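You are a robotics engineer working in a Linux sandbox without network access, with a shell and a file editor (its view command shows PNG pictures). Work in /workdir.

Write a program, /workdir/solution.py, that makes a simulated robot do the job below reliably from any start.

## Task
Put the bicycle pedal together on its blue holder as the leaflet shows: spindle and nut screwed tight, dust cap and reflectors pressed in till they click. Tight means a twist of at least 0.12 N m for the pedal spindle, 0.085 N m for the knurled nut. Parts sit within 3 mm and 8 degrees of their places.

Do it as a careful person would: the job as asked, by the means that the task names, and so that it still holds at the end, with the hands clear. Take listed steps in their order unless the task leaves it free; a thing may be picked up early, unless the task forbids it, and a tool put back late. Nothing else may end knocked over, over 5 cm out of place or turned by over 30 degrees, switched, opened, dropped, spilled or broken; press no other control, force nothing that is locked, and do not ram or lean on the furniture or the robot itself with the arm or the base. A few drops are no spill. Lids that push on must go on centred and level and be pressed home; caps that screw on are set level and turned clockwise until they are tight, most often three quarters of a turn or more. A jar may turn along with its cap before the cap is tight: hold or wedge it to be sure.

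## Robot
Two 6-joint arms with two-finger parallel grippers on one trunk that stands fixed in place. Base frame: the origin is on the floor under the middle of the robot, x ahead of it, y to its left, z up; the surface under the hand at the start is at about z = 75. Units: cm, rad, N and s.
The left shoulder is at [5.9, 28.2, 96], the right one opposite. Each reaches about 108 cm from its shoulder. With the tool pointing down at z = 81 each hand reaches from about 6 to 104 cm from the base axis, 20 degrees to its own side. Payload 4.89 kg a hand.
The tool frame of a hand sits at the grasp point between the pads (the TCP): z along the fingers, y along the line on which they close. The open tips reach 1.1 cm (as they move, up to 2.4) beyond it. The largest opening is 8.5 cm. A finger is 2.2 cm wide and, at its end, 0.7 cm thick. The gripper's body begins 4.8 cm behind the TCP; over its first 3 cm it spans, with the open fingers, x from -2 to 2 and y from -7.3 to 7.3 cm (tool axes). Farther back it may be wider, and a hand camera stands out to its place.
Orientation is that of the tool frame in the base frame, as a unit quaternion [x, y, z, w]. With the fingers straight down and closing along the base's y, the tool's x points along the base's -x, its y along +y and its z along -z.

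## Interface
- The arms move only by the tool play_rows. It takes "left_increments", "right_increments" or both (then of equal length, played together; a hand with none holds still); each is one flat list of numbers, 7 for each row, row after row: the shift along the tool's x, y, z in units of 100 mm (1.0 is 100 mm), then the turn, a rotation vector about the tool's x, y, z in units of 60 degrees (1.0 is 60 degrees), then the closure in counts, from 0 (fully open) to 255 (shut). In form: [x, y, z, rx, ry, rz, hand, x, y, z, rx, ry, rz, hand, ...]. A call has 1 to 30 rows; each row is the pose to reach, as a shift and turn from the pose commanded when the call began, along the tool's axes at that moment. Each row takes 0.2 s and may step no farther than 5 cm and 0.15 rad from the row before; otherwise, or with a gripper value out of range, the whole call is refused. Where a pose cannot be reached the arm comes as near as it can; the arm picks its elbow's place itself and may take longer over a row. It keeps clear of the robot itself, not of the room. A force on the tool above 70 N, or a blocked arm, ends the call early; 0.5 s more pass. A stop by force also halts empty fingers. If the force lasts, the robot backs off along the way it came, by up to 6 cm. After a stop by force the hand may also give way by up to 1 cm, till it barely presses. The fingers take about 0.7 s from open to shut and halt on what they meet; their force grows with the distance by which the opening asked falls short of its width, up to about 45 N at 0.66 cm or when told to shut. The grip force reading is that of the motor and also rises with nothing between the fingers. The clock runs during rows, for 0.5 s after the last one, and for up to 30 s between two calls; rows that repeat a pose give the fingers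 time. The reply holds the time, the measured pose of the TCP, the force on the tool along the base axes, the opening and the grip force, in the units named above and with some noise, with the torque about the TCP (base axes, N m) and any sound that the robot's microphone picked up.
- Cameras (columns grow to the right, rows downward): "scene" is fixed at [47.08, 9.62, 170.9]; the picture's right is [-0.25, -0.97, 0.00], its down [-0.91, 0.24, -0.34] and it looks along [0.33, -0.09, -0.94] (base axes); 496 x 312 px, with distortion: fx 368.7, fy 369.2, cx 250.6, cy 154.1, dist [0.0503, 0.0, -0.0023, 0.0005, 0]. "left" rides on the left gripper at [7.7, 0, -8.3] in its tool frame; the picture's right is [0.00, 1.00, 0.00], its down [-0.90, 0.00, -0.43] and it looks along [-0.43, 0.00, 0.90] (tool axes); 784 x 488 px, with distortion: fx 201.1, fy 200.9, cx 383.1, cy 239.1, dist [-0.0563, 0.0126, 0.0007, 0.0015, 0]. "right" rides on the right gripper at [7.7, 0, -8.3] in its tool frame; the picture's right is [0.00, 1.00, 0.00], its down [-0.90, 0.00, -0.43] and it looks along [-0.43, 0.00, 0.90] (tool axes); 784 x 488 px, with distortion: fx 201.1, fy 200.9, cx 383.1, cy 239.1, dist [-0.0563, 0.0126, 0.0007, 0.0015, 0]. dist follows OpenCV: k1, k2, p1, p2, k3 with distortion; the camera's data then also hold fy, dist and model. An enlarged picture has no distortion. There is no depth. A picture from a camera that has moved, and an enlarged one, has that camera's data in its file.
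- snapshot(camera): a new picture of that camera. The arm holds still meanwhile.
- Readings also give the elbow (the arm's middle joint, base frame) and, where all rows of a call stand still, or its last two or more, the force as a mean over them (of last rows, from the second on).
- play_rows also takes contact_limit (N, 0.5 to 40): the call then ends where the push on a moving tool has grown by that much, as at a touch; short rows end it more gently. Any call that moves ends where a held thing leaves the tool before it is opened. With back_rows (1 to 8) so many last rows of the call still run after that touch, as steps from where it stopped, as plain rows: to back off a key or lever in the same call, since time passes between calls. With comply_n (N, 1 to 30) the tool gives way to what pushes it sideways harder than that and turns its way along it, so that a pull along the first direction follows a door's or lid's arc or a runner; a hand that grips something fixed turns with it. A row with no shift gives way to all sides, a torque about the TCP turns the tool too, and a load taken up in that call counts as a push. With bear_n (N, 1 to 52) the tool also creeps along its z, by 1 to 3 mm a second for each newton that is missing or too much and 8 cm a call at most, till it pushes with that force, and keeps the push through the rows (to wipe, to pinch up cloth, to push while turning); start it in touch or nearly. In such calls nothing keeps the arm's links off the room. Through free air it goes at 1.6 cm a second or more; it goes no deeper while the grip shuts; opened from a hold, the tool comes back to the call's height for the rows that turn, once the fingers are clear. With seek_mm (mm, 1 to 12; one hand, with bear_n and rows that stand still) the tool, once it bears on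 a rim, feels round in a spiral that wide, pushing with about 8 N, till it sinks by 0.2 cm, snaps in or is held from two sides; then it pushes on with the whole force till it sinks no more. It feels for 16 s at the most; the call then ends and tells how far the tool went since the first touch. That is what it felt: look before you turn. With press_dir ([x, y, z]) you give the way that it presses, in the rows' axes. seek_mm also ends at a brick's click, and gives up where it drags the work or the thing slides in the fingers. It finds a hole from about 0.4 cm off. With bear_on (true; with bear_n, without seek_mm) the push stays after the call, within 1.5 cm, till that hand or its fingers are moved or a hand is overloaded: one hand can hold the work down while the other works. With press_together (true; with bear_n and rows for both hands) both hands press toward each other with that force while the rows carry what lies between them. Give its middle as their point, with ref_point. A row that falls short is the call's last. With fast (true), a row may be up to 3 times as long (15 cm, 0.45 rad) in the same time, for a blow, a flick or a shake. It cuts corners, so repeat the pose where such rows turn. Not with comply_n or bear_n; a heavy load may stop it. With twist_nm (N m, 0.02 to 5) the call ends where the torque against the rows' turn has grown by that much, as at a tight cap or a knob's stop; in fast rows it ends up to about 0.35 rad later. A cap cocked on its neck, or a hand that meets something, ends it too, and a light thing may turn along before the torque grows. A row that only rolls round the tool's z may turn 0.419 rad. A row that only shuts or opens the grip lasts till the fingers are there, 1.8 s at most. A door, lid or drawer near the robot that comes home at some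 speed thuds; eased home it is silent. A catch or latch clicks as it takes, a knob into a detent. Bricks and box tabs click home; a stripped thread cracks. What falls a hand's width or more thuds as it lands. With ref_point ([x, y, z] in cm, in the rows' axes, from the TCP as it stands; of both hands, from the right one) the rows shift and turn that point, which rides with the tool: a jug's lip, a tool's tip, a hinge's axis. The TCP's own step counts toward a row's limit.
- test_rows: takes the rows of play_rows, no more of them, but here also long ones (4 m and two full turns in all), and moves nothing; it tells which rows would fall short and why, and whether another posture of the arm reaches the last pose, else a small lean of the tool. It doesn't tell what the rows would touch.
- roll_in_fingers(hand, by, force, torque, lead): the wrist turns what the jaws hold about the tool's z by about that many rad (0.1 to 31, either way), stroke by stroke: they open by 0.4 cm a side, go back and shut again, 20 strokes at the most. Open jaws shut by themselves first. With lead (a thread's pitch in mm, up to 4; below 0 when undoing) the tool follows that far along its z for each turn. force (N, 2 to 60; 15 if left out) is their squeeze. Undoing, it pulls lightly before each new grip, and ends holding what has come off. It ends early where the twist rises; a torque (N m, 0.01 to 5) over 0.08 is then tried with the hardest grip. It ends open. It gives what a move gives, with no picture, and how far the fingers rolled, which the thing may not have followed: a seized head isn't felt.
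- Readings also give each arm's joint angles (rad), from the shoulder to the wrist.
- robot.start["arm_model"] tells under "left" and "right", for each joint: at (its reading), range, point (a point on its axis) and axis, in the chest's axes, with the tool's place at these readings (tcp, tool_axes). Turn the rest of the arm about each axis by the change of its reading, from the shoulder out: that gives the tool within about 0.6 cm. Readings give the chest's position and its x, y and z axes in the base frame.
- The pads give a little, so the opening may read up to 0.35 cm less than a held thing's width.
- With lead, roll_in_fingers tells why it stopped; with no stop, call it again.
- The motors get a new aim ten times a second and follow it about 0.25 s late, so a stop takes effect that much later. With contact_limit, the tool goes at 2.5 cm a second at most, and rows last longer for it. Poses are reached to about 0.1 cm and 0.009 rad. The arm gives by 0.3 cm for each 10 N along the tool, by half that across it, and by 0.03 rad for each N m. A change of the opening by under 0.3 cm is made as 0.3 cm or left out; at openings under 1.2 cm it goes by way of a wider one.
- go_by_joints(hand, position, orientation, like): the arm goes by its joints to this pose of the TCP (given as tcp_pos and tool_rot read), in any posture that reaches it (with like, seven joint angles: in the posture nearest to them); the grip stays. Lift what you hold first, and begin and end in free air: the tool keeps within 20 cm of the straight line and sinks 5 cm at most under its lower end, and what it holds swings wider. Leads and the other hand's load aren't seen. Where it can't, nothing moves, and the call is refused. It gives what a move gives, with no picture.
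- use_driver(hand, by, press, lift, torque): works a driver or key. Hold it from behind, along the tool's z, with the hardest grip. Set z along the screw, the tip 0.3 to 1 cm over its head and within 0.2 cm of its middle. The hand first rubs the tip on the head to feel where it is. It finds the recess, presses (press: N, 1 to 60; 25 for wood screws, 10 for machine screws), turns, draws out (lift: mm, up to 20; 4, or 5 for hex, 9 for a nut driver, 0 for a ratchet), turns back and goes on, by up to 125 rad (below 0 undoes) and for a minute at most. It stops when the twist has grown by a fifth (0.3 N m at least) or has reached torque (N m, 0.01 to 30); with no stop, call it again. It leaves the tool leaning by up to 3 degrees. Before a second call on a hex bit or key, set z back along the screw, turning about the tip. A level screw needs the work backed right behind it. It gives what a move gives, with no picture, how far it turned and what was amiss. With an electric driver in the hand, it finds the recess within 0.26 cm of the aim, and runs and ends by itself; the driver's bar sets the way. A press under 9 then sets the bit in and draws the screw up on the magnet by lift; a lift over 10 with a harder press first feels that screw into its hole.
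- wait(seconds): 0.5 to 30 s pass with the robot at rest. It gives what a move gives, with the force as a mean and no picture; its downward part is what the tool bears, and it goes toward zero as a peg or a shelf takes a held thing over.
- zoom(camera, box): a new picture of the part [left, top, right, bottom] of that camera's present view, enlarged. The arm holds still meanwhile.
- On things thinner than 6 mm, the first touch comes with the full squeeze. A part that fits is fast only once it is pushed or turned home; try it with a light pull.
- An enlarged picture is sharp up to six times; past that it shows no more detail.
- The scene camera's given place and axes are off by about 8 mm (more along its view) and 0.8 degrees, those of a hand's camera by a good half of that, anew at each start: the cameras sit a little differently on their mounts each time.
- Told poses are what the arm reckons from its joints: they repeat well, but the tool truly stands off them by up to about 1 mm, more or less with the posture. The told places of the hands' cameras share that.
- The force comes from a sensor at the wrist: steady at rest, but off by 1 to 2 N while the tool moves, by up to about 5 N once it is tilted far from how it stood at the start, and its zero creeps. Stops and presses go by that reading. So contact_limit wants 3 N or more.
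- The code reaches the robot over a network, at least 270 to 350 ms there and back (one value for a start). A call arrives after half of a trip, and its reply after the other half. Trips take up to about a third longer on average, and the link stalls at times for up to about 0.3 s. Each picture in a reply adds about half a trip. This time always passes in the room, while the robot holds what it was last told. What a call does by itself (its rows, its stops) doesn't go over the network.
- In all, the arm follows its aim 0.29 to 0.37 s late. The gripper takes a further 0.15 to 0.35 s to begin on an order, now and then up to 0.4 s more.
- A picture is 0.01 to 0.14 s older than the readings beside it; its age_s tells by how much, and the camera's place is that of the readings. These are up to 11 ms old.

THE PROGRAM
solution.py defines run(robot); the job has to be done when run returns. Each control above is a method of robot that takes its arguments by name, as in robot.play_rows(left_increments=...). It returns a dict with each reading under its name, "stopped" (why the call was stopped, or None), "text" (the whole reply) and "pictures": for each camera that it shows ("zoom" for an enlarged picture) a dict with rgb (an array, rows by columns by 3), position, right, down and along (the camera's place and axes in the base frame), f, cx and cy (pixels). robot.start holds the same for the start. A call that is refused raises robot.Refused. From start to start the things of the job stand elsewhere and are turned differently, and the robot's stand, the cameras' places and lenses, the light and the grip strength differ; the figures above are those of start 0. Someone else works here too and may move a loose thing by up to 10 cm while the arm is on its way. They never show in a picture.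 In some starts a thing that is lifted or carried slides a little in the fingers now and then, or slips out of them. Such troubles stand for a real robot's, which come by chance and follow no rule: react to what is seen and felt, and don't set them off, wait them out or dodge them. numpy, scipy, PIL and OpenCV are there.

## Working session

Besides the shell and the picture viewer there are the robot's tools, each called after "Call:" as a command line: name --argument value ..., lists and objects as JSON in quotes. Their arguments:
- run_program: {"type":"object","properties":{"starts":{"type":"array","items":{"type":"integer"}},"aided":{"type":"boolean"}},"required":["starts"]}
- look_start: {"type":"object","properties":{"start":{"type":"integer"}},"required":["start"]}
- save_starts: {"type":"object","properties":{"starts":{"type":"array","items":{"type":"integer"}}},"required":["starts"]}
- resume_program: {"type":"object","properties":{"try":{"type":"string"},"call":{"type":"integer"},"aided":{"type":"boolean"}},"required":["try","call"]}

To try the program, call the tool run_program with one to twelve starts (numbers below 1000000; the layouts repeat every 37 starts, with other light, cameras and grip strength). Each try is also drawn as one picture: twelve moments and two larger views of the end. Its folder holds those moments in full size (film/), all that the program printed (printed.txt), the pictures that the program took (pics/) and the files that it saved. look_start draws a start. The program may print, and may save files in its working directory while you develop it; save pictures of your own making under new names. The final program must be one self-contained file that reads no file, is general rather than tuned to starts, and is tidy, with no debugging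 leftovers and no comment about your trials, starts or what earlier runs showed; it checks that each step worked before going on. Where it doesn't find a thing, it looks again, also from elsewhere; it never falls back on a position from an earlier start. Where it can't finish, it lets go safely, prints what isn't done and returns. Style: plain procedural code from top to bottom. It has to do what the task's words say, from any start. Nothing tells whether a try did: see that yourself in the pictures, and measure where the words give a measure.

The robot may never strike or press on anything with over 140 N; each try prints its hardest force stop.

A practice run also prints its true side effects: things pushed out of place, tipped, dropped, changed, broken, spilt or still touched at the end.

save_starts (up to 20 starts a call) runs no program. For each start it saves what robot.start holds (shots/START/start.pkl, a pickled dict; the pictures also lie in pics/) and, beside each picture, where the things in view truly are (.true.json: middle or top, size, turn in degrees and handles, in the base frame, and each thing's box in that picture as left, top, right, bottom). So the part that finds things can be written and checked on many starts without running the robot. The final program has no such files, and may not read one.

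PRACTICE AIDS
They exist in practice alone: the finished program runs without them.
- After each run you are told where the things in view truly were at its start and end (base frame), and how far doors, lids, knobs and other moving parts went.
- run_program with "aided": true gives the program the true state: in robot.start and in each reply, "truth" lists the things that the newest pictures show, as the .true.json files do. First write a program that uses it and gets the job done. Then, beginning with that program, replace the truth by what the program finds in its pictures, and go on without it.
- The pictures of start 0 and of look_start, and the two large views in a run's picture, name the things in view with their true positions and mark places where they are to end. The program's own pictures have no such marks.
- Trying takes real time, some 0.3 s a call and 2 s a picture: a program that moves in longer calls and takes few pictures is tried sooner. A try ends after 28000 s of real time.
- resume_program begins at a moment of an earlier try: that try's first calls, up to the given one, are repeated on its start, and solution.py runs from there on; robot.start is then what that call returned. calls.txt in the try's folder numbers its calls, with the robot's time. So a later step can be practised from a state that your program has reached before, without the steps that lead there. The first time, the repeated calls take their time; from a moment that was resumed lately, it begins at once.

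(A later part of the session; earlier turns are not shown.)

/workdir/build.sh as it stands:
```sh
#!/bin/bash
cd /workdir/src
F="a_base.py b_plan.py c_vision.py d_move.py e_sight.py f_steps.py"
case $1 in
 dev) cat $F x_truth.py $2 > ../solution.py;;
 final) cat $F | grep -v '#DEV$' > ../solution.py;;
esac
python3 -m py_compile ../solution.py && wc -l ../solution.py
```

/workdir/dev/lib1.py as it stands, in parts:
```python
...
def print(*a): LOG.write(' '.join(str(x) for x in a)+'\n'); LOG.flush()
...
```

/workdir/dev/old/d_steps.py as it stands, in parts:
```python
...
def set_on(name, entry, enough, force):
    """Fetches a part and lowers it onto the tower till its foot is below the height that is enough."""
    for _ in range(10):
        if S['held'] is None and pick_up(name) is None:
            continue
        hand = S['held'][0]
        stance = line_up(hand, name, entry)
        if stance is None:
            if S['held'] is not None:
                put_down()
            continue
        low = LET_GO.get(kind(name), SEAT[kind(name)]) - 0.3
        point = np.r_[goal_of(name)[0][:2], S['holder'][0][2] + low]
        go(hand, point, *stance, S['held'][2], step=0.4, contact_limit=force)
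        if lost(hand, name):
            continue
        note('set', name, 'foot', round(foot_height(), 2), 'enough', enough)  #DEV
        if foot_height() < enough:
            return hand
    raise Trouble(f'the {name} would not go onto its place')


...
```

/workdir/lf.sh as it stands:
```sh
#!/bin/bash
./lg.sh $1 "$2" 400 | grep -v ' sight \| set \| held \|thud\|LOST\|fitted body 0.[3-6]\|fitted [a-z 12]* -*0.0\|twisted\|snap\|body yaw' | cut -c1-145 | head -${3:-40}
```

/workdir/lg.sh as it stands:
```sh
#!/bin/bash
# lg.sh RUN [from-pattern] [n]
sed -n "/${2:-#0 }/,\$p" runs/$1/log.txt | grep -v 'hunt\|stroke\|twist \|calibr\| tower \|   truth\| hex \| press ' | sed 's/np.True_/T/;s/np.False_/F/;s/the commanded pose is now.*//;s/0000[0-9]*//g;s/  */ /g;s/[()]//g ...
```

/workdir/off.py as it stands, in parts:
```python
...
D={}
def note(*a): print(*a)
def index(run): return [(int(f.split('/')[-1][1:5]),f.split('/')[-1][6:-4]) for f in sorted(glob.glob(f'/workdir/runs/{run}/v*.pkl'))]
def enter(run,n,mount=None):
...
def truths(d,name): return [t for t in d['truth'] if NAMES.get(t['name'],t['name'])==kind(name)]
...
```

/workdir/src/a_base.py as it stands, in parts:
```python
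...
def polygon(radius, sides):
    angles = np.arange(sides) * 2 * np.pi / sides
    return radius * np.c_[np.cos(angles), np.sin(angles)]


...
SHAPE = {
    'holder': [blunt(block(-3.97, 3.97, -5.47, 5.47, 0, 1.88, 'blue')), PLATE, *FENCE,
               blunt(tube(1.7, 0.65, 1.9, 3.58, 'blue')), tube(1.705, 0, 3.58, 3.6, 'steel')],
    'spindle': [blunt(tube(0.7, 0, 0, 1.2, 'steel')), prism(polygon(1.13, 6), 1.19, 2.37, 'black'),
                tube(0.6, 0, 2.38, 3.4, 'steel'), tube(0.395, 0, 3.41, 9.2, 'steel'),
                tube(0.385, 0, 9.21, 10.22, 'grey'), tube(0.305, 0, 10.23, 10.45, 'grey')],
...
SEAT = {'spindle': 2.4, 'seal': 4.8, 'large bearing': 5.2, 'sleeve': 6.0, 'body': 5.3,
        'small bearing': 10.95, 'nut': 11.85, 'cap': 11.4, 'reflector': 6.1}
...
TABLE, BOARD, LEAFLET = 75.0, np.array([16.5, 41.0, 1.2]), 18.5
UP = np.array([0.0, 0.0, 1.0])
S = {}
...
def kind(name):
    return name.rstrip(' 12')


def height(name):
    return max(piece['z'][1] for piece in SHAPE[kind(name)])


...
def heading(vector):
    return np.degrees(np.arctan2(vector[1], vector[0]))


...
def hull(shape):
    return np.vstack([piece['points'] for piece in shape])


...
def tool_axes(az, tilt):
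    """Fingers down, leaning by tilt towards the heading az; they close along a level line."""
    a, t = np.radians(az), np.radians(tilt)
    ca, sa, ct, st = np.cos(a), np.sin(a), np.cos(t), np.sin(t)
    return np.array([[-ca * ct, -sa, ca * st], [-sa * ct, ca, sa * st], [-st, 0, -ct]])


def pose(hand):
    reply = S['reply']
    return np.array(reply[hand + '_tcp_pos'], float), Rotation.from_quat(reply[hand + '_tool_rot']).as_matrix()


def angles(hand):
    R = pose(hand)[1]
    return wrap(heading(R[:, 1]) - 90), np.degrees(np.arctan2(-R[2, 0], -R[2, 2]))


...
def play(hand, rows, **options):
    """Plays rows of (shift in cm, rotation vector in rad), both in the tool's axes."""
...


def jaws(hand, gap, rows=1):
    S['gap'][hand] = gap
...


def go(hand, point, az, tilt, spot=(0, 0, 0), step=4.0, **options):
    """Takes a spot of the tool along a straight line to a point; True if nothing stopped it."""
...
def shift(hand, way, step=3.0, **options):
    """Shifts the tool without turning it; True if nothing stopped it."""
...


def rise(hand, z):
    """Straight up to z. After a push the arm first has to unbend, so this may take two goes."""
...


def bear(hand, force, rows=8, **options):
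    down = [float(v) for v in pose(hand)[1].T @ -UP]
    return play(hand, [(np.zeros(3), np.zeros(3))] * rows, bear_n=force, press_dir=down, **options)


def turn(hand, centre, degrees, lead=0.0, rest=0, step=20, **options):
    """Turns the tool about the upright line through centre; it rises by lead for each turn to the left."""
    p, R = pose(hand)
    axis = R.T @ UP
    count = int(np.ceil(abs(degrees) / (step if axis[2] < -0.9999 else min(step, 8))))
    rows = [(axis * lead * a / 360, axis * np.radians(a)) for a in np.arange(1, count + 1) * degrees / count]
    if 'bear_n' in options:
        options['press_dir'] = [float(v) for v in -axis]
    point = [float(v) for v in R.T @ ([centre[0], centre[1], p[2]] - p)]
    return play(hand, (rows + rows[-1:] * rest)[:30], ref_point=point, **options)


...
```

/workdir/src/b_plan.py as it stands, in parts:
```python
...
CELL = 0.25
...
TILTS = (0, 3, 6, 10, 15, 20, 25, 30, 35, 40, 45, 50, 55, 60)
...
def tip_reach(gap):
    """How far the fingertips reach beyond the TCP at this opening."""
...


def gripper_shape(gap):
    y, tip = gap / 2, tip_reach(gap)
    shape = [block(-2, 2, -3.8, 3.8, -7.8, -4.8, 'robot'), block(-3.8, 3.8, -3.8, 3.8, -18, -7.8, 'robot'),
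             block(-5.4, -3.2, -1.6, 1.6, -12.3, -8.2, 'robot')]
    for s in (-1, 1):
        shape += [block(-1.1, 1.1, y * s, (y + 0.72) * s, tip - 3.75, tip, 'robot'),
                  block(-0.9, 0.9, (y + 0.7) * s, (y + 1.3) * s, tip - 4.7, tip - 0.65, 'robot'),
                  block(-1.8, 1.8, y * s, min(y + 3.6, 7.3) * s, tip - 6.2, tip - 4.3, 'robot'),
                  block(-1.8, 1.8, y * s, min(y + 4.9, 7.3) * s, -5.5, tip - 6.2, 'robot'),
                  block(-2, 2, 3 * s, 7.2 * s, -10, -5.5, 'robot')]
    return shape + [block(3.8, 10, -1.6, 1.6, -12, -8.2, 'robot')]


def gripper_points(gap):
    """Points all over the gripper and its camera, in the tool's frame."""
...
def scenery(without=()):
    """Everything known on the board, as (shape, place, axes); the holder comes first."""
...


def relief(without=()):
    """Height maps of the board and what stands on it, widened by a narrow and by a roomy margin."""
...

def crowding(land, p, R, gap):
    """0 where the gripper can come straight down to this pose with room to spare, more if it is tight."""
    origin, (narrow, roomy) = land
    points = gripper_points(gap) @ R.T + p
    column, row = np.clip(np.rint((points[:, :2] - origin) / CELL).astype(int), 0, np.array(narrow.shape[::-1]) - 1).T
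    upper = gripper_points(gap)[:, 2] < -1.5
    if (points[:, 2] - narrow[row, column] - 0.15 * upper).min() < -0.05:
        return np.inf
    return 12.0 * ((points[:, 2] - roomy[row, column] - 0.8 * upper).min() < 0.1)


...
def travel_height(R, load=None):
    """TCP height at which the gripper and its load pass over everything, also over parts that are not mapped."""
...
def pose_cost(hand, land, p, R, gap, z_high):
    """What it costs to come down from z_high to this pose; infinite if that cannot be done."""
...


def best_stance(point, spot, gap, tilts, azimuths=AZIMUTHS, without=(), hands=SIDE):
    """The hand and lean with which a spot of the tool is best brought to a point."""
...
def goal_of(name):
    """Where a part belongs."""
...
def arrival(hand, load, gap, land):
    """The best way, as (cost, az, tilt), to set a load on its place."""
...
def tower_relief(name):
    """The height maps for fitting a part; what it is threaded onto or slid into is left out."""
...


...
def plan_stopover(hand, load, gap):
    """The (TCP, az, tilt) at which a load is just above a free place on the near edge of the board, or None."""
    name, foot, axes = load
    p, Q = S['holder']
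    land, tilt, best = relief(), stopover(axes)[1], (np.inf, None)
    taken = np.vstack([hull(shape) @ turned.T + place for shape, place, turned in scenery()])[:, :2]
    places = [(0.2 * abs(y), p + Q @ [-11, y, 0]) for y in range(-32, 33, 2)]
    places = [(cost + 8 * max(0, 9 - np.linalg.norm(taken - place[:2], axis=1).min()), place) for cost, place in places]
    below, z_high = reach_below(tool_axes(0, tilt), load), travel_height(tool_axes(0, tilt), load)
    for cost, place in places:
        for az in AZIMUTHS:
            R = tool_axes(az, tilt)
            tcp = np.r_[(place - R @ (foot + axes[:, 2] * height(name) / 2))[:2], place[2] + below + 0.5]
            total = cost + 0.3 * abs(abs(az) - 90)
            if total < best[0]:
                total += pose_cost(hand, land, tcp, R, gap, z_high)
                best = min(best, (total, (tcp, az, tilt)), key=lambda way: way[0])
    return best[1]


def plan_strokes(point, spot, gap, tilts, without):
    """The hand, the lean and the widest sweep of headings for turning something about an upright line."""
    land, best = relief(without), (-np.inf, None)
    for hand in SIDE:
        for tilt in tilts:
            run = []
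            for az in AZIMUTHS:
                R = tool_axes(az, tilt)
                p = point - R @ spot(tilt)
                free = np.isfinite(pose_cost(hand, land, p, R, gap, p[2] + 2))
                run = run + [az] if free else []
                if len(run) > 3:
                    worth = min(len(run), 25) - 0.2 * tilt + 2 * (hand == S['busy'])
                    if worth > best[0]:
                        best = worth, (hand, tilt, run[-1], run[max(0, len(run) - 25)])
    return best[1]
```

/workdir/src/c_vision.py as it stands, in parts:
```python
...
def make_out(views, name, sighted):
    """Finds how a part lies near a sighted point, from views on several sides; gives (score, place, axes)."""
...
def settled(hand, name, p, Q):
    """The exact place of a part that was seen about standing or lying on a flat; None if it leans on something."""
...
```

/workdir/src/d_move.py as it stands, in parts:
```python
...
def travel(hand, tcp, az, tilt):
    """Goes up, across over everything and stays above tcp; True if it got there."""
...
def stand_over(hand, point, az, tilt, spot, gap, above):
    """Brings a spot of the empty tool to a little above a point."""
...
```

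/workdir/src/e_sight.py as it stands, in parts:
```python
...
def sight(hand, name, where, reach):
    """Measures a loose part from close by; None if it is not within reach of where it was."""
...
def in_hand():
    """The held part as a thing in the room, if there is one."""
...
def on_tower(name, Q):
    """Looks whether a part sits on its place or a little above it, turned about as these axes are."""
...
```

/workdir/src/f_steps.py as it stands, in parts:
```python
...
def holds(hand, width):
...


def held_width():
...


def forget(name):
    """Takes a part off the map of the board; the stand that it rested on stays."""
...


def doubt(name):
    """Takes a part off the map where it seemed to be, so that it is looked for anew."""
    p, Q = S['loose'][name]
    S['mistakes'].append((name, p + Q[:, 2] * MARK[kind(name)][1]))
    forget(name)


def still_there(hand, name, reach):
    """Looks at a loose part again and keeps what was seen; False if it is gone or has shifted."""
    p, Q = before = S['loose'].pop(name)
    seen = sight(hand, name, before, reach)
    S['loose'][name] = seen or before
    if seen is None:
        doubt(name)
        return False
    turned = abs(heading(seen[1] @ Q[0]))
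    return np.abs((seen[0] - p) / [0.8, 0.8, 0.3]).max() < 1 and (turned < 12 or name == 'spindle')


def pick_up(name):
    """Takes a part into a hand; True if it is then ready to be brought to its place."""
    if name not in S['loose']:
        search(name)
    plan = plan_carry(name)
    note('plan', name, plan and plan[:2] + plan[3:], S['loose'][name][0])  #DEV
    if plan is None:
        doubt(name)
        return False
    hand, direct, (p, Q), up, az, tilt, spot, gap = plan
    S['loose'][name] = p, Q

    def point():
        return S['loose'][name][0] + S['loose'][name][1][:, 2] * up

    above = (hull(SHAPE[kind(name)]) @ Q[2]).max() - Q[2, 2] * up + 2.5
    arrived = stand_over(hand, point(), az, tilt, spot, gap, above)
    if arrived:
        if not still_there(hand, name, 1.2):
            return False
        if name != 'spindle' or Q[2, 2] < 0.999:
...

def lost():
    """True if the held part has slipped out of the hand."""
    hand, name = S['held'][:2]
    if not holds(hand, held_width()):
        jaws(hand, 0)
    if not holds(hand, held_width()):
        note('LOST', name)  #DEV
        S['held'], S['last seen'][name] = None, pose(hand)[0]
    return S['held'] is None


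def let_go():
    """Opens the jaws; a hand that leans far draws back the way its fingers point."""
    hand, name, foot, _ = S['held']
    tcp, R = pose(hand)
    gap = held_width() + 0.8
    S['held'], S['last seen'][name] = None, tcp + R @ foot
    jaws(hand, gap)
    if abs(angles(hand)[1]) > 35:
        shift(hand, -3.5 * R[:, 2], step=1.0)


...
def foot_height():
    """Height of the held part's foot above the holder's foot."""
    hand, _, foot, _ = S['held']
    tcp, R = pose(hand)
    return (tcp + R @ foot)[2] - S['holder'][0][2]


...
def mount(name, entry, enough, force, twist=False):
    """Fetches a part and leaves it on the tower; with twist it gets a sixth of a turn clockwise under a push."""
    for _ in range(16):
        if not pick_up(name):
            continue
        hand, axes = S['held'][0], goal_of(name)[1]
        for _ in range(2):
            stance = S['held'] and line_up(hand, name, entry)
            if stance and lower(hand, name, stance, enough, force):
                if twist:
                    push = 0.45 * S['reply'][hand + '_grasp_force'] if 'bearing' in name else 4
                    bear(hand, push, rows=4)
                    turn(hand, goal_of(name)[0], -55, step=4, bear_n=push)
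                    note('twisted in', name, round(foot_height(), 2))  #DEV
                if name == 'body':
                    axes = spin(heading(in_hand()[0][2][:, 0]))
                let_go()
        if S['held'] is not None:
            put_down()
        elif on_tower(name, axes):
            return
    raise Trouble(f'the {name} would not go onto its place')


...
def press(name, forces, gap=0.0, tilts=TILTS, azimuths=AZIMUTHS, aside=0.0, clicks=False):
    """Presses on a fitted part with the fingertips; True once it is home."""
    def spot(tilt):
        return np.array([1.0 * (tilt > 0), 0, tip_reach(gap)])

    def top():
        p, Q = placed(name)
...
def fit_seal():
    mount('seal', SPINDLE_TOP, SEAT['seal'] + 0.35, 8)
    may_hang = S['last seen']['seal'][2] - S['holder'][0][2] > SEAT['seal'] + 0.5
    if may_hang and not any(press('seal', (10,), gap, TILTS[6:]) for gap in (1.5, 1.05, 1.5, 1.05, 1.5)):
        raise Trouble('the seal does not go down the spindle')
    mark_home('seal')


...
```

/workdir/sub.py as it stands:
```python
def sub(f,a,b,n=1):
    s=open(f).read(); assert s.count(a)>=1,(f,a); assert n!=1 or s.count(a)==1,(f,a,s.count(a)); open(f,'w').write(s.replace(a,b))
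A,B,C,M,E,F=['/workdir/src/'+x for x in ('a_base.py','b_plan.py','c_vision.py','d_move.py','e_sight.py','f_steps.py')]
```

```bash
cd /workdir && python3 - <<'EOF'
from sub import *
sub(B,'''def crowding(land, p, R, gap):
    """0 where the gripper can come straight down to this pose with room to spare, more if it is tight."""
    origin, (narrow, roomy) = land
    points = gripper_points(gap) @ R.T + p
    column, row = np.clip(np.rint((points[:, :2] - origin) / CELL).astype(int), 0, np.array(narrow.shape[::-1]) - 1).T
    upper = gripper_points(gap)[:, 2] < -1.5
    if (points[:, 2] - narrow[row, column] - 0.15 * upper).min() < -0.05:
        return np.inf
    return 12.0 * ((points[:, 2] - roomy[row, column] - 0.8 * upper).min() < 0.1)
''','''def headroom(land, points):
    """How far some points lie above the narrow and above the roomy height map."""
    origin, maps = land
    column, row = np.clip(np.rint((points[:, :2] - origin) / CELL).astype(int), 0, np.array(maps[0].shape[::-1]) - 1).T
    return [points[:, 2] - heights[row, column] for heights in maps]


def crowding(land, p, R, gap):
    """0 where the gripper can come straight down to this pose with room to spare, more if it is tight."""
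    narrow, roomy = headroom(land, gripper_points(gap) @ R.T + p)
    upper = gripper_points(gap)[:, 2] < -1.5
    if (narrow - 0.15 * upper).min() < -0.05:
        return np.inf
    return 12.0 * ((roomy - 0.8 * upper).min() < 0.1)


def elbow_room(place, without=()):
    """How far a place is from the nearest thing on the board."""
    taken = np.vstack([hull(shape) @ Q.T + p for shape, p, Q in scenery(without)])
    return np.linalg.norm((taken - place)[:, :2], axis=1).min()
''')
sub(B,'''    taken = np.vstack([hull(shape) @ turned.T + place for shape, place, turned in scenery()])[:, :2]
''','')
sub(B,"np.linalg.norm(taken - place[:2], axis=1).min())","elbow_room(place))")
sub(B,'''def gripper_shape(gap):''','''def tip_spot(gap, tilt):
    """The lowest spot of the fingertips."""
    return np.array([1.0 * (tilt > 0), 0, tip_reach(gap)])


def gripper_shape(gap):''')
sub(B,'''def plan_strokes(''','''def plan_drag(name):
    """How the shut fingertips can best drag a part into the open: (hand, point, way, az, tilt), or None."""
    p, Q = S['loose'][name]
    land, best = relief([name]), (np.inf, None)
    corners = hull(SHAPE[kind(name)]) @ Q.T + p
    body = np.vstack([corners + share * (corners.mean(0) - corners) for share in (0, 0.3, 0.6)])
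    shares = np.linspace(0, 1, 13)
    for cost, along in ((0, 0.5), (15, 0.2), (15, 0.8)):
        point = p + Q[:, 2] * along * height(name) + 0.3 * UP
        stance = best_stance(point, lambda tilt: tip_spot(0, tilt), 0, TILTS, without=[name])
        for way in np.c_[polygon(6, 24), np.zeros(24)] if stance else ():
            hand, az, tilt = stance
            R = tool_axes(az, tilt)
            above = [headroom(land, body + share * way)[0].min() for share in shares]
            end = (point + way - S['holder'][0]) @ S['holder'][1]
            if min(above) > min(above[0], -0.3) - 0.1 and above[-1] > -0.3 and (np.abs(end[:2]) < BOARD[:2] - 3).all():
                tcps = point + np.outer(shares, way) - R @ tip_spot(0, tilt)
                total = max(pose_cost(hand, land, tcp, R, 0, travel_height(R)) for tcp in tcps)
                total += cost + 2 * end[0] - 8 * min(elbow_room(point + way, [name]), 6)
                best = min(best, (total, (hand, point, way, az, tilt)), key=lambda option: option[0])
    return best[1]


def plan_strokes(''')
sub(F,'''    def spot(tilt):
        return np.array([1.0 * (tilt > 0), 0, tip_reach(gap)])

    def top():''','''    def spot(tilt):
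        return tip_spot(gap, tilt)

    def top():''')
s=open(F).read()
a=s.index('def doubt(name):'); b=s.index('def pick_up(name):')
s=s[:a]+'''def doubt(name):
    """Notes that a part was not as it seemed; True if that has happened on the same spot before."""
    p, Q = S['loose'][name]
    middle = p + Q[:, 2] * height(name) / 2
    S['mistakes'].append((name, middle))
    return any(other == name and np.linalg.norm(spot - middle) < 0.7 for other, spot in S['mistakes'][:-1])


def still_there(hand, name, reach):
    """Looks at a loose part again and keeps what was seen; False if it is gone or has shifted.

    A part that has been found twice on the same spot is there, even if it shows badly from this side.
    """
    p, Q = before = S['loose'].pop(name)
    seen = sight(hand, name, before, reach)
    S['loose'][name] = seen or before
    if seen is None:
        if not doubt(name):
            forget(name)
        return name in S['loose']
    turned = abs(heading(seen[1] @ Q[0]))
    return np.abs((seen[0] - p) / [0.8, 0.8, 0.3]).max() < 1 and (turned < 12 or name == 'spindle')


def drag(name):
    """Draws a part that no hand can grip where it lies into the open, under the fingertips."""
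    plan = plan_drag(name)
    note('DRAG', name, plan)  #DEV
    doubt(name)
    if plan is not None:
        hand, point, way, az, tilt = plan
        spot = tip_spot(0, tilt)
        if stand_over(hand, point, az, tilt, spot, 0, height(name) / 2 + 2):
            go(hand, point - 0.5 * UP, az, tilt, spot, step=0.4, contact_limit=4)
            shift(hand, way, step=0.25, bear_n=4, press_dir=downward(hand), contact_limit=20)
    forget(name)


'''+s[b:]
open(F,'w').write(s)
sub(F,'''    if plan is None:
        doubt(name)
        return False''','''    if plan is None:
        drag(name)
        return False''')
sub(A,'''def bear(hand, force, rows=8, **options):
    down = [float(v) for v in pose(hand)[1].T @ -UP]
    return play(hand, [(np.zeros(3), np.zeros(3))] * rows, bear_n=force, press_dir=down, **options)
''','''def downward(hand):
    return [float(v) for v in pose(hand)[1].T @ -UP]


def bear(hand, force, rows=8, **options):
    return play(hand, [(np.zeros(3), np.zeros(3))] * rows, bear_n=force, press_dir=downward(hand), **options)
''')
sub(A,"options['press_dir'] = [float(v) for v in -axis]","options['press_dir'] = downward(hand)")
sub(F,'''def lost():
    """True if the held part has slipped out of the hand."""
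    hand, name = S['held'][:2]
''','''def mark_released():
    """Notes where the part has left the hand."""
    S['held'], S['last seen'][S['held'][1]] = None, in_hand()[0][1]


def lost():
    """True if the held part has slipped out of the hand."""
    hand, name = S['held'][:2]
''')
sub(F,"""    S['held'], S['last seen'][S['held'][1]] = None, in_hand()[0][1]
""","""    S['last seen'][S['held'][1]] = in_hand()[0][1]
    S['held'] = None
""")
sub(F,"        S['held'], S['last seen'][name] = None, pose(hand)[0]\n","        mark_released()\n")
sub(F,'''    hand, name = S['held'][:2]
    if not holds(hand, held_width()):
        jaws(hand, 0)
    if not holds(hand, held_width()):
        note('LOST', name)  #DEV''','''    hand = S['held'][0]
    if not holds(hand, held_width()):
        jaws(hand, 0)
    if not holds(hand, held_width()):
        note('LOST', S['held'][1])  #DEV''')
sub(F,'''    hand, name, foot, _ = S['held']
    tcp, R = pose(hand)
    gap = held_width() + 0.8
    S['held'], S['last seen'][name] = None, tcp + R @ foot
    jaws(hand, gap)
    if abs(angles(hand)[1]) > 35:
        shift(hand, -3.5 * R[:, 2], step=1.0)''','''    hand, gap = S['held'][0], held_width() + 0.8
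    mark_released()
    jaws(hand, gap)
    if abs(angles(hand)[1]) > 35:
        shift(hand, -3.5 * pose(hand)[1][:, 2], step=1.0)''')
sub(F,'''    hand, _, foot, _ = S['held']
    tcp, R = pose(hand)
    return (tcp + R @ foot)[2] - S['holder'][0][2]''','''    return in_hand()[0][1][2] - S['holder'][0][2]''')
sub(F,"        elif on_tower(name, axes):","        elif np.linalg.norm((S['last seen'][name] - goal_of(name)[0])[:2]) < 1.5 and on_tower(name, axes):")
sub(F,"""    may_hang = S['last seen']['seal'][2] - S['holder'][0][2] > SEAT['seal'] + 0.5
    if may_hang and""","""    hangs = S['fitted']['seal'][0][2] > SEAT['seal'] + 0.45
    if hangs and""")
EOF
cat > src/z_slip.py <<'EOF'
_line_up=line_up
def line_up(hand,name,entry):
    rng=D.setdefault('rng',np.random.default_rng(int(abs(S['robot'].start['right_tcp_pos'][0]*1000+S['robot'].start['left_tcp_pos'][1]*77))+D.get('seed',0)))
    if D['drop'].get(name,0)<=0: return _line_up(hand,name,entry)
    D['drop'][name]-=1; S['mistakes']=[]
    cost,az,tilt=arrival(hand,S['held'][1:],held_width()+0.6,tower_relief(name))
    rise(hand,travel_height(pose(hand)[1]))
    p=pose(hand)[0]; az0,tilt0=angles(hand); end=goal_of(name)[0]-tool_axes(az,tilt)@S['held'][2]; end[2]=max(p[2],travel_height(tool_axes(az,tilt))); L=np.linalg.norm(end-p)
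    a=np.clip(1-(rng.uniform(3,12) if rng.random()<0.7 else rng.uniform(3,max(L,4)))/L,0,1)
    if abs(tilt-tilt0)>20 or abs(az-az0)>40: travel(hand,p+(end-p)*a,az,tilt); az0,tilt0=az,tilt
    go(hand,p+(end-p)*a,az0+a*(az-az0),tilt0+a*(tilt-tilt0))
    S['gap'][hand]=held_width()+1.2
    b=min(1,a+7/L)
    go(hand,p+(end-p)*b,az0+b*(az-az0),tilt0+b*(tilt-tilt0),step=2.0)
    note('DROP',name,p+(end-p)*a-S['holder'][0])
    S['gap'][hand]=0
    lost()
    return None
_mount=mount
def mount(name,*a,**k):
    for i in range(9):
        left=D['drop'].get(name,0)
        try: return _mount(name,*a,**k)
        except Trouble as e:
            if 'would not go' not in str(e) or D['drop'].get(name,0)==left: raise
EOF
(cat src/z_slip.py; echo "D['drop']={'reflector 1':4,'reflector 2':4}") > src/z_slip2.py; ./build.sh dev z_slip2.py
cat > t18.py <<'EOF'
from off import *
import time
for run,n,name in (('035_start79',575,'reflector 2'),('034_start56',258,'large bearing'),('035_start77',243,'sleeve')):
    ds=[enter(run,m) for m in (n-4,n-2,n)]; t=truths(ds[-1],name); t=min(t,key=lambda t:t['centre'][2])
    sc,p,Q=make_out([d['view'] for d in ds],name,np.array(t['centre']))
    S['loose'][name]=settled(ds[0]['hand'],name,p-0.1*UP,Q) or (p-0.1*UP,Q)
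    t0=time.time(); print(run,sc,p-S['holder'][0],plan_drag(name),time.time()-t0)
EOF
python3 t18.py
```

```text
1918 ../solution.py
035_start79 0.5333904924950058 [ 4.77 -0.67  1.92] ('right', array([91.03,  7.31, 77.73]), array([ 1.55, -5.8 ,  0.  ]), np.float64(90.0), 50) 0.4279332160949707
034_start56 0.864069220645464 [ 2.03 18.35  0.11] ('left', array([90.83, 22.3 , 77.18]), array([3. , 5.2, 0. ]), np.float64(40.0), 3) 0.3513627052307129
035_start77 0.7974625406177293 [7.95 4.05 0.7 ] ('left', array([91.8 ,  7.23, 77.19]), array([1.55, 5.8 , 0.  ]), np.float64(-20.0), 10) 0.25255846977233887
```

Call:
run_program --starts '[80,81,82,83,84,85]' --aided true

```text
start 80: the program ran to its end; ended at 1754 s after 748 calls; force stops 0; side effects: none; picture: runs/036_start80/film.png
truly, at the start (base frame, cm): seal ring middle [78.0, 16.0, 77.4], turned -90.0 degrees; large bearing middle [87.0, 23.0, 77.4], turned -90.0 degrees; spacer sleeve middle [87.9, -15.7, 78.7], turned -30.0 degrees; pedal body middle [94.4, 6.5, 79.2], turned 10.0 degrees; small bearing middle [78.0, -19.0, 77.4], turned -90.0 degrees; pedal spindle middle [87.0, 9.0, 82.0], turned -90.0 degrees; knurled nut middle [78.0, -27.0, 77.2], turned -90.0 degrees; dust cap middle [69.2, -20.9, 77.2], turned 14.0 degrees; pedal reflector middle [87.5, -36.0, 79.1], turned -90.0 degrees; pedal reflector middle [92.5, -36.0, 79.1], turned -90.0 degrees; pedal holder middle [84.0, -6.0, 78.0], turned -90.0 degrees; pedal project board middle [84.0, -6.0, 76.7], turned -90.0 degrees
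truly, at the end (base frame, cm): spacer sleeve middle [84.0, -5.9, 84.6], turned -25.0 degrees; pedal body middle [84.0, -5.9, 84.6], turned -89.0 degrees; small bearing middle [84.0, -6.0, 87.6], turned -115.0 degrees; pedal spindle middle [84.0, -6.0, 83.9], turned -80.0 degrees; dust cap middle [84.0, -6.0, 88.6], turned 17.0 degrees; pedal reflector middle [83.9, -1.5, 84.9], turned 91.0 degrees; pedal reflector middle [84.0, -10.4, 84.8], turned 90.0 degrees
The pedal is assembled.

start 81: the program ran to its end; ended at 2185 s after 858 calls; force stops 0; side effects: none; picture: runs/036_start81/film.png
truly, at the start (base frame, cm): seal ring middle [78.0, 31.0, 77.4], turned -90.0 degrees; large bearing middle [87.0, 38.0, 77.4], turned -90.0 degrees; spacer sleeve middle [92.2, 12.4, 78.7], turned 166.0 degrees; pedal body middle [96.1, -10.9, 79.2], turned 46.0 degrees; small bearing middle [78.0, -4.0, 77.4], turned -90.0 degrees; pedal spindle middle [87.0, 24.0, 82.0], turned -90.0 degrees; knurled nut middle [78.0, -12.0, 77.2], turned -90.0 degrees; dust cap middle [72.8, -13.4, 77.2], turned 50.0 degrees; pedal reflector middle [87.5, -21.0, 79.1], turned -90.0 degrees; pedal reflector middle [92.5, -21.0, 79.1], turned -90.0 degrees; pedal holder middle [84.0, 9.0, 78.0], turned -90.0 degrees; pedal project board middle [84.0, 9.0, 76.7], turned -90.0 degrees
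truly, at the end (base frame, cm): pedal body middle [84.2, 8.8, 84.6], turned 89.0 degrees; pedal spindle middle [84.1, 8.9, 83.9], turned -55.0 degrees; dust cap middle [84.2, 8.8, 88.6], turned 49.0 degrees; pedal reflector middle [84.2, 13.2, 84.8], turned 89.0 degrees; pedal reflector middle [84.1, 4.4, 84.8], turned 89.0 degrees
Stopped: a reflector does not click in. Not done: second reflector, last check of the body.

start 82: the program ran to its end; ended at 1612 s after 716 calls; force stops 0; side effects: none; picture: runs/036_start82/film.png
truly, at the start (base frame, cm): seal ring middle [78.0, 26.0, 77.4], turned -90.0 degrees; large bearing middle [87.0, 33.0, 77.4], turned -90.0 degrees; spacer sleeve middle [89.1, 22.7, 78.7], turned 171.0 degrees; pedal body middle [92.0, -0.4, 79.2], turned -86.0 degrees; small bearing middle [78.0, -9.0, 77.4], turned -90.0 degrees; pedal spindle middle [87.0, 19.0, 82.0], turned -90.0 degrees; knurled nut middle [78.0, -17.0, 77.2], turned -90.0 degrees; dust cap middle [68.2, -24.8, 77.2], turned -41.0 degrees; pedal reflector middle [87.5, -26.0, 79.1], turned -90.0 degrees; pedal reflector middle [92.5, -26.0, 79.1], turned -90.0 degrees; pedal holder middle [84.0, 4.0, 78.0], turned -90.0 degrees; pedal project board middle [84.0, 4.0, 76.7], turned -90.0 degrees
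truly, at the end (base frame, cm): pedal body middle [84.2, 4.0, 84.6], turned -91.0 degrees; pedal spindle middle [84.1, 4.0, 83.9], turned -57.0 degrees; dust cap middle [84.2, 4.1, 88.6], turned -18.0 degrees; pedal reflector middle [84.1, -0.4, 84.9], turned 89.0 degrees; pedal reflector middle [84.3, 8.4, 84.7], turned -89.0 degrees
Stopped: a reflector does not click in. Not done: second reflector, last check of the body.

start 83: the program ran to its end; ended at 1282 s after 547 calls; force stops 0; side effects: none; picture: runs/036_start83/film.png
truly, at the start (base frame, cm): seal ring middle [78.0, 26.0, 77.4], turned -90.0 degrees; large bearing middle [87.0, 33.0, 77.4], turned -90.0 degrees; spacer sleeve middle [83.7, 25.2, 78.7], turned 54.0 degrees; pedal body middle [92.7, -14.0, 79.2], turned 126.0 degrees; small bearing middle [78.0, -9.0, 77.4], turned -90.0 degrees; pedal spindle middle [87.0, 19.0, 82.0], turned -90.0 degrees; knurled nut middle [78.0, -17.0, 77.2], turned -90.0 degrees; dust cap middle [69.2, -27.5, 77.2], turned -60.0 degrees; pedal reflector middle [87.5, -26.0, 79.1], turned -90.0 degrees; pedal reflector middle [92.5, -26.0, 79.1], turned -90.0 degrees; pedal holder middle [84.0, 4.0, 78.0], turned -90.0 degrees; pedal project board middle [84.0, 4.0, 76.7], turned -90.0 degrees
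truly, at the end (base frame, cm): pedal body middle [84.1, 3.9, 84.5], turned 89.0 degrees; pedal spindle middle [84.1, 3.9, 83.9], turned -60.0 degrees; dust cap middle [84.2, 3.9, 88.6], turned -54.0 degrees; pedal reflector middle [101.7, -7.9, 76.1], turned 0.0 degrees; pedal reflector middle [92.5, -26.0, 79.1], turned -90.0 degrees
Stopped: the reflector 1 is nowhere to be seen where a hand could take it. Not done: first reflector, second reflector, last check of the body.

start 84: the program ran to its end; ended at 2258 s after 909 calls; force stops 0; side effects: none; picture: runs/036_start84/film.png
truly, at the start (base frame, cm): seal ring middle [78.0, 26.0, 77.4], turned -90.0 degrees; large bearing middle [87.0, 33.0, 77.4], turned -90.0 degrees; spacer sleeve middle [99.3, 21.0, 78.7], turned -180.0 degrees; pedal body middle [95.1, 11.2, 79.2], turned -151.0 degrees; small bearing middle [78.0, -9.0, 77.4], turned -90.0 degrees; pedal spindle middle [87.0, 19.0, 82.0], turned -90.0 degrees; knurled nut middle [78.0, -17.0, 77.2], turned -90.0 degrees; dust cap middle [68.3, 3.8, 77.2], turned -88.0 degrees; pedal reflector middle [87.5, -26.0, 79.1], turned -90.0 degrees; pedal reflector middle [92.5, -26.0, 79.1], turned -90.0 degrees
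truly, at the end (base frame, cm): pedal body middle [83.9, 4.1, 84.5], turned -89.0 degrees; pedal spindle middle [83.9, 4.1, 83.9], turned -61.0 degrees; dust cap middle [83.9, 4.1, 88.6], turned -80.0 degrees; pedal reflector middle [83.9, 8.6, 84.8], turned 91.0 degrees; pedal reflector middle [84.0, -0.3, 84.8], turned -89.0 degrees
truly, parts that move: garage door second panel turns from -150 (shut) to 150 (open) degrees: -0 at the start, -0 to -0 on the way, -0 at the end
The pedal is assembled.

start 85: the program ran to its end; ended at 809 s after 431 calls; force stops 0; side effects: none; picture: runs/036_start85/film.png
truly, at the start (base frame, cm): seal ring middle [78.0, 21.0, 77.4], turned -90.0 degrees; large bearing middle [87.0, 28.0, 77.4], turned -90.0 degrees; spacer sleeve middle [97.7, -10.2, 78.7], turned -68.0 degrees; pedal body middle [89.5, -22.8, 79.2], turned 31.0 degrees; small bearing middle [78.0, -14.0, 77.4], turned -90.0 degrees; pedal spindle middle [87.0, 14.0, 82.0], turned -90.0 degrees; knurled nut middle [78.0, -22.0, 77.2], turned -90.0 degrees; dust cap middle [76.7, -37.7, 77.2], turned -129.0 degrees; pedal reflector middle [87.5, -31.0, 79.1], turned -90.0 degrees; pedal reflector middle [92.5, -31.0, 79.1], turned -90.0 degrees; pedal holder middle [84.0, -1.0, 78.0], turned -90.0 degrees
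truly, at the end (base frame, cm): seal ring middle [84.0, -1.1, 81.2], turned -104.0 degrees; large bearing middle [84.0, -1.1, 81.8], turned -98.0 degrees; spacer sleeve middle [84.0, -1.0, 84.7], turned -89.0 degrees; pedal body middle [84.0, -1.0, 84.5], turned -90.0 degrees; small bearing middle [84.0, -1.0, 87.5], turned -115.0 degrees; pedal spindle middle [84.0, -1.0, 83.9], turned -69.0 degrees; knurled nut middle [84.0, -1.0, 88.5], turned -69.0 degrees; dust cap middle [84.0, -1.0, 88.6], turned -129.0 degrees; pedal reflector middle [42.5, 1.3, 75.3], turned 176.0 degrees; pedal reflector middle [92.5, -31.0, 79.1], turned -90.0 degrees
Stopped: the reflector 1 is nowhere to be seen where a hand could take it. Not done: first reflector, second reflector, last check of the body.
```

```bash
cd /workdir && cat > lr.sh <<'EOF'
#!/bin/bash
./lf.sh $1 "$2" 400 | grep -v '=====\|fitted body' | sed "s/reflector/R/g; s/ t=[0-9]*//; s/ err .*\], / t/; s/\(\.[0-9][0-9]\)[0-9]*/\1/g; s/'left'/L/; s/'right'/R/; s/text ..stopped in row//" | cut -c1-105 | head -${3:-60}
EOF
chmod +x lr.sh; for s in 81 83 85; do echo START $s; ./lr.sh 036_start$s '===== first' 70; done
```

```text
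START 81
#389 plan R 1 R, T, 4.3, -6.85, 10, [0. , 0. , 1.8], 1.20 [ 92.1 -20.91 76.58]
#400 DROP R 1 [ 2.43 -12.69 20.62]
#409 examine R 1 0.59 [ 1.88 -11.98 0.74] tilt 90 t90
#409 plan R 1 R, False, 4.2, 0.15, 45, [0.7 , 0. , 1.98], 1.8 [85.94 -3.17 76.98]
#421 examine R 1 0.59 [ -3.23 -11.99 0.82] tilt 91 t90
#421 plan R 1 R, False, 4.2, 0.18, 45, [0.7 , 0. , 1.98], 1.80 [85.81 -3.16 76.98]
#428 PUT DOWN R 1 [73.18, 19.04, 81.92], -90.0, -45.07
#444 examine R 1 0.37 [-10.96 12.17 0.17] tilt 0 t0
#444 plan R 1 L, T, 4.3, -84.48, 0, [0. , 0. , 1.8], 1.2 [73.08 20.98 76.25]
#455 DROP R 1 [-6.4 5.38 20.67]
#464 examine R 1 0.47 [-6. 4.07 0.02] tilt 1 t0
#464 plan R 1 L, T, 4.3, 1.52, 3, [0. , 0. , 1.8], 1.20 [78.01 12.89 76.25]
#474 DROP R 1 [-6.18 4.09 20.65]
#483 examine R 1 0.54 [-5.96 1.97 0.9 ] tilt 90 t90
#483 plan R 1 L, False, 4.2, 1.65, 45, [0.7 , 0. , 1.98], 1.80 [78.1 10.79 77.05]
#495 examine R 1 0.54 [-10.93 1.81 0.83] tilt 90 t90
#495 plan R 1 L, False, 4.2, 1.71, 45, [0.7 , 0. , 1.98], 1.80 [73.13 10.62 77.05]
#502 PUT DOWN R 1 [73.18, 19.05, 81.95], -90.0, -44.56
#517 examine R 1 0.39 [-10.85 12.11 -0.09] tilt 1 t0
#517 plan R 1 L, T, 4.3, 86.40, 0, [0. , 0. , 1.8], 1.2 [73.17 20.94 76.25]
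#528 DROP R 1 [-4.81 2.9 20.66]
#537 examine R 1 0.57 [-7.12 -0.09 0.31] tilt 89 t90
#537 plan R 1 R, T, 4.2, 39.10, 45, [0.9 , 0. , 2.18], 2.8 [76.93 8.72 76.54]
#553 examine R 1 0.56 [-7.16 -0.08 0.43] tilt 89 t90
#553 plan R 1 R, T, 4.2, -140.75, -45, [-0.9 , 0. , 2.18], 2.8 [76.89 8.73 76.47]
#569 text ['the right tool went since the first touch: [0.19, -0.05, -0.23]']
#570 text ['the right tool went since the first touch: [-0.18, 0.02, -0.13]']
#590 examine R 1 0.57 [ 0.42 -6.11 1.19] tilt 101 leans t102
#590 plan R 1 R, False, 4.2, -89.34, -60, [-0.9 , 0. , 2.18], 3.51 [84.89 -2.17 76.29]
#598 PUT DOWN R 1 [73.31, 18.81, 81.92], 90.0, 41.68
#617 examine R 1 0.42 [-10.74 11.97 5.01] tilt 178 t0
#617 plan R 1 L, T, 4.3, -1.19, 0, [0. , 0. , 1.8], 1.2 [73.44 20.75 76.25]
#634 fitted R 1 0.47 [ 0.08 -4.28 5.8 ] 92.1 R:[84.1, 4.5, 84.9] z82.4 y90 t0
#638 pressed R 1 L, 2.11, 0 -0.13 True
#640 plan R 2 R, T, 4.3, -5.68, 20, [0. , 0. , 1.8], 1.20 [ 87.15 -20.87 76.58]
#652 DROP R 2 [-0.1 -2.27 20.58]
#667 examine R 2 0.59 [12.81 -3.11 0.39] tilt 89 t90
#667 plan R 2 L, False, 4.2, 150.0, -15, [-0.54, 0. , 2.18], 2.91 [96.93 5.72 76.54]
#678 PUT DOWN R 2 [73.31, 19.26, 79.22], -90.0, -14.96
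#693 examine R 2 0.34 [-10.79 14.32 0.45] tilt 90 t90
#705 examine R 2 0.44 [-10.71 14.3 0.34] tilt 90 t90
#705 plan R 2 L, T, 4.2, 88.93, 45, [0.9 , 0. , 2.18], 2.8 [73.41 23.14 76.54]
#720 examine R 2 0.41 [-10.82 14.32 0.4 ] tilt 91 t90
#720 plan R 2 L, T, 4.2, 89.33, -45, [-0.9 , 0. , 2.18], 2.8 [73.24 18.17 76.54]
#735 DROP R 2 [-6.45 11.38 18.06]
#749 examine R 2 0.46 [-5.47 8.95 0.18] tilt 89 t90
#749 plan R 2 L, T, 4.2, 78.92, -40, [-0.9 , 0. , 2.18], 2.80 [78.62 17.75 76.54]
#763 DROP R 2 [-3.85 12.71 17.43]
#777 examine R 2 0.45 [-3.53 10. 4.96] tilt 178 t0
#777 plan R 2 L, T, 4.3, -3.14, 3, [0. , 0. , 1.8], 1.20 [80.59 18.79 76.25]
#788 DROP R 2 [-3.65 10.06 20.67]
#802 examine R 2 0.59 [-0.97 10.49 0.37] tilt 91 t90
#802 plan R 2 L, T, 4.2, -27.90, 45, [0.9 , 0. , 2.18], 2.80 [87.52 16.98 76.54]
#814 examine R 2 0.49 [3.42 8.17 0.29] tilt 89 t90
#814 plan R 2 L, T, 4.2, -27.93, 45, [0.9 , 0. , 2.18], 2.80 [87.51 16.98 76.54]
#832 fitted R 2 0.29 [-0.05 4.49 6.48] 89.6 R:[84.1, 13.3, 84.8] z82.3 y90 t180
#840 pressed R 2 L, -0.41, 0 -0.31 False
#852 pressed R 2 L, -0.41, 0 -0.34 False
#855 STOPPED a R does not click in
START 83
#456 plan R 1 R, T, 4.3, -4.78, 15, [0. , 0. , 1.8], 1.20 [ 87.49 -25.92 76.68]
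#467 DROP R 1 [ 0.4 -3.91 20.61]
#481 examine R 1 0.58 [ 15.29 -12.28 0.8 ] tilt 111 leans t71
#497 examine R 1 0.62 [ 15.26 -12.3 0.86] tilt 111 leans t71
#518 examine R 1 0.59 [ 15.2 -12.26 0.95] tilt 111 leans t71
#529 examine R 1 0.61 [ 15.27 -12.29 0.81] tilt 111 leans t71
#538 examine R 1 0.60 [ 15.26 -12.27 0.91] tilt 111 leans t71
#545 STOPPED the R 1 is nowhere to be seen where a hand could take it
START 85
#371 plan R 1 R, T, 4.3, -5.36, 6, [0. , 0. , 1.8], 1.2 [ 87.32 -30.8 76.55]
#381 DROP R 1 [ 0.21 1.15 20.66]
#429 STOPPED the R 1 is nowhere to be seen where a hand could take it
```

```bash
cd /workdir && for s in 81 82; do n=$(grep -n 'fitted reflector 2 0.[3-9]' runs/036_start$s/moves.txt | tail -1 | cut -d: -f1); sed -n "$((n-6)),$((n+14))p" runs/036_start$s/moves.txt | grep -v '   text' | sed 's/ M=.*\] w=/ w=/' | cut -c1-165; echo; done; grep -c DRAG runs/036_*/log.txt
```

```text
runs/036_start80/log.txt:0
runs/036_start81/log.txt:0
runs/036_start82/log.txt:0
runs/036_start83/log.txt:0
runs/036_start84/log.txt:0
runs/036_start85/log.txt:0sed: invalid option -- '6'
Usage: sed [OPTION]... {script-only-if-no-other-script} [input-file]...

  -n, --quiet, --silent
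                 suppress automatic printing of pattern space
      --debug
                 annotate program execution
  -e script, --expression=script
                 add the script to the commands to be executed
  -f script-file, --file=script-file
                 add the contents of script-file to the commands to be executed
  --follow-symlinks
                 follow symlinks when processing in place
  -i[SUFFIX], --in-place[=SUFFIX]
                 edit files in place (makes backup if SUFFIX supplied)
  -l N, --line-length=N
                 specify the desired line-wrap length for the 'l' command
  --posix
                 disable all GNU extensions.
  -E, -r, --regexp-extended
                 use extended regular expressions in the script
                 (for portability use POSIX -E).
  -s, --separate
                 consider files as separate rather than as a single,
                 continuous long stream.
      --sandbox
                 operate in sandbox mode (disable e/r/w commands).
  -u, --unbuffered
                 load minimal amounts of data from the input files and flush
                 the output buffers more often
  -z, --null-data
                 separate lines by NUL characters
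      --help     display this help and exit
      --version  output version information and exit

If no -e, --expression, -f, or --file option is given, then the first
non-option argument is taken as the sed script to interpret.  All
remaining arguments are names of input files; if no input files are
specified, then the standard input is read.

GNU sed home page: <https://www.gnu.org/software/sed/>.
General help using GNU software: <https://www.gnu.org/gethelp/>.
sed: invalid option -- '6'
Usage: sed [OPTION]... {script-only-if-no-other-script} [input-file]...

  -n, --quiet, --silent
                 suppress automatic printing of pattern space
      --debug
                 annotate program execution
  -e script, --expression=script
                 add the script to the commands to be executed
  -f script-file, --file=script-file
                 add the contents of script-file to the commands to be executed
  --follow-symlinks
                 follow symlinks when processing in place
  -i[SUFFIX], --in-place[=SUFFIX]
                 edit files in place (makes backup if SUFFIX supplied)
  -l N, --line-length=N
                 specify the desired line-wrap length for the 'l' command
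  --posix
                 disable all GNU extensions.
  -E, -r, --regexp-extended
                 use extended regular expressions in the script
                 (for portability use POSIX -E).
  -s, --separate
                 consider files as separate rather than as a single,
                 continuous long stream.
      --sandbox
                 operate in sandbox mode (disable e/r/w commands).
  -u, --unbuffered
                 load minimal amounts of data from the input files and flush
                 the output buffers more often
  -z, --null-data
                 separate lines by NUL characters
      --help     display this help and exit
      --version  output version information and exit

If no -e, --expression, -f, or --file option is given, then the first
non-option argument is taken as the sed script to interpret.  All
remaining arguments are names of input files; if no input files are
specified, then the standard input is read.

GNU sed home page: <https://www.gnu.org/software/sed/>.
General help using GNU software: <https://www.gnu.org/gethelp/>.
```

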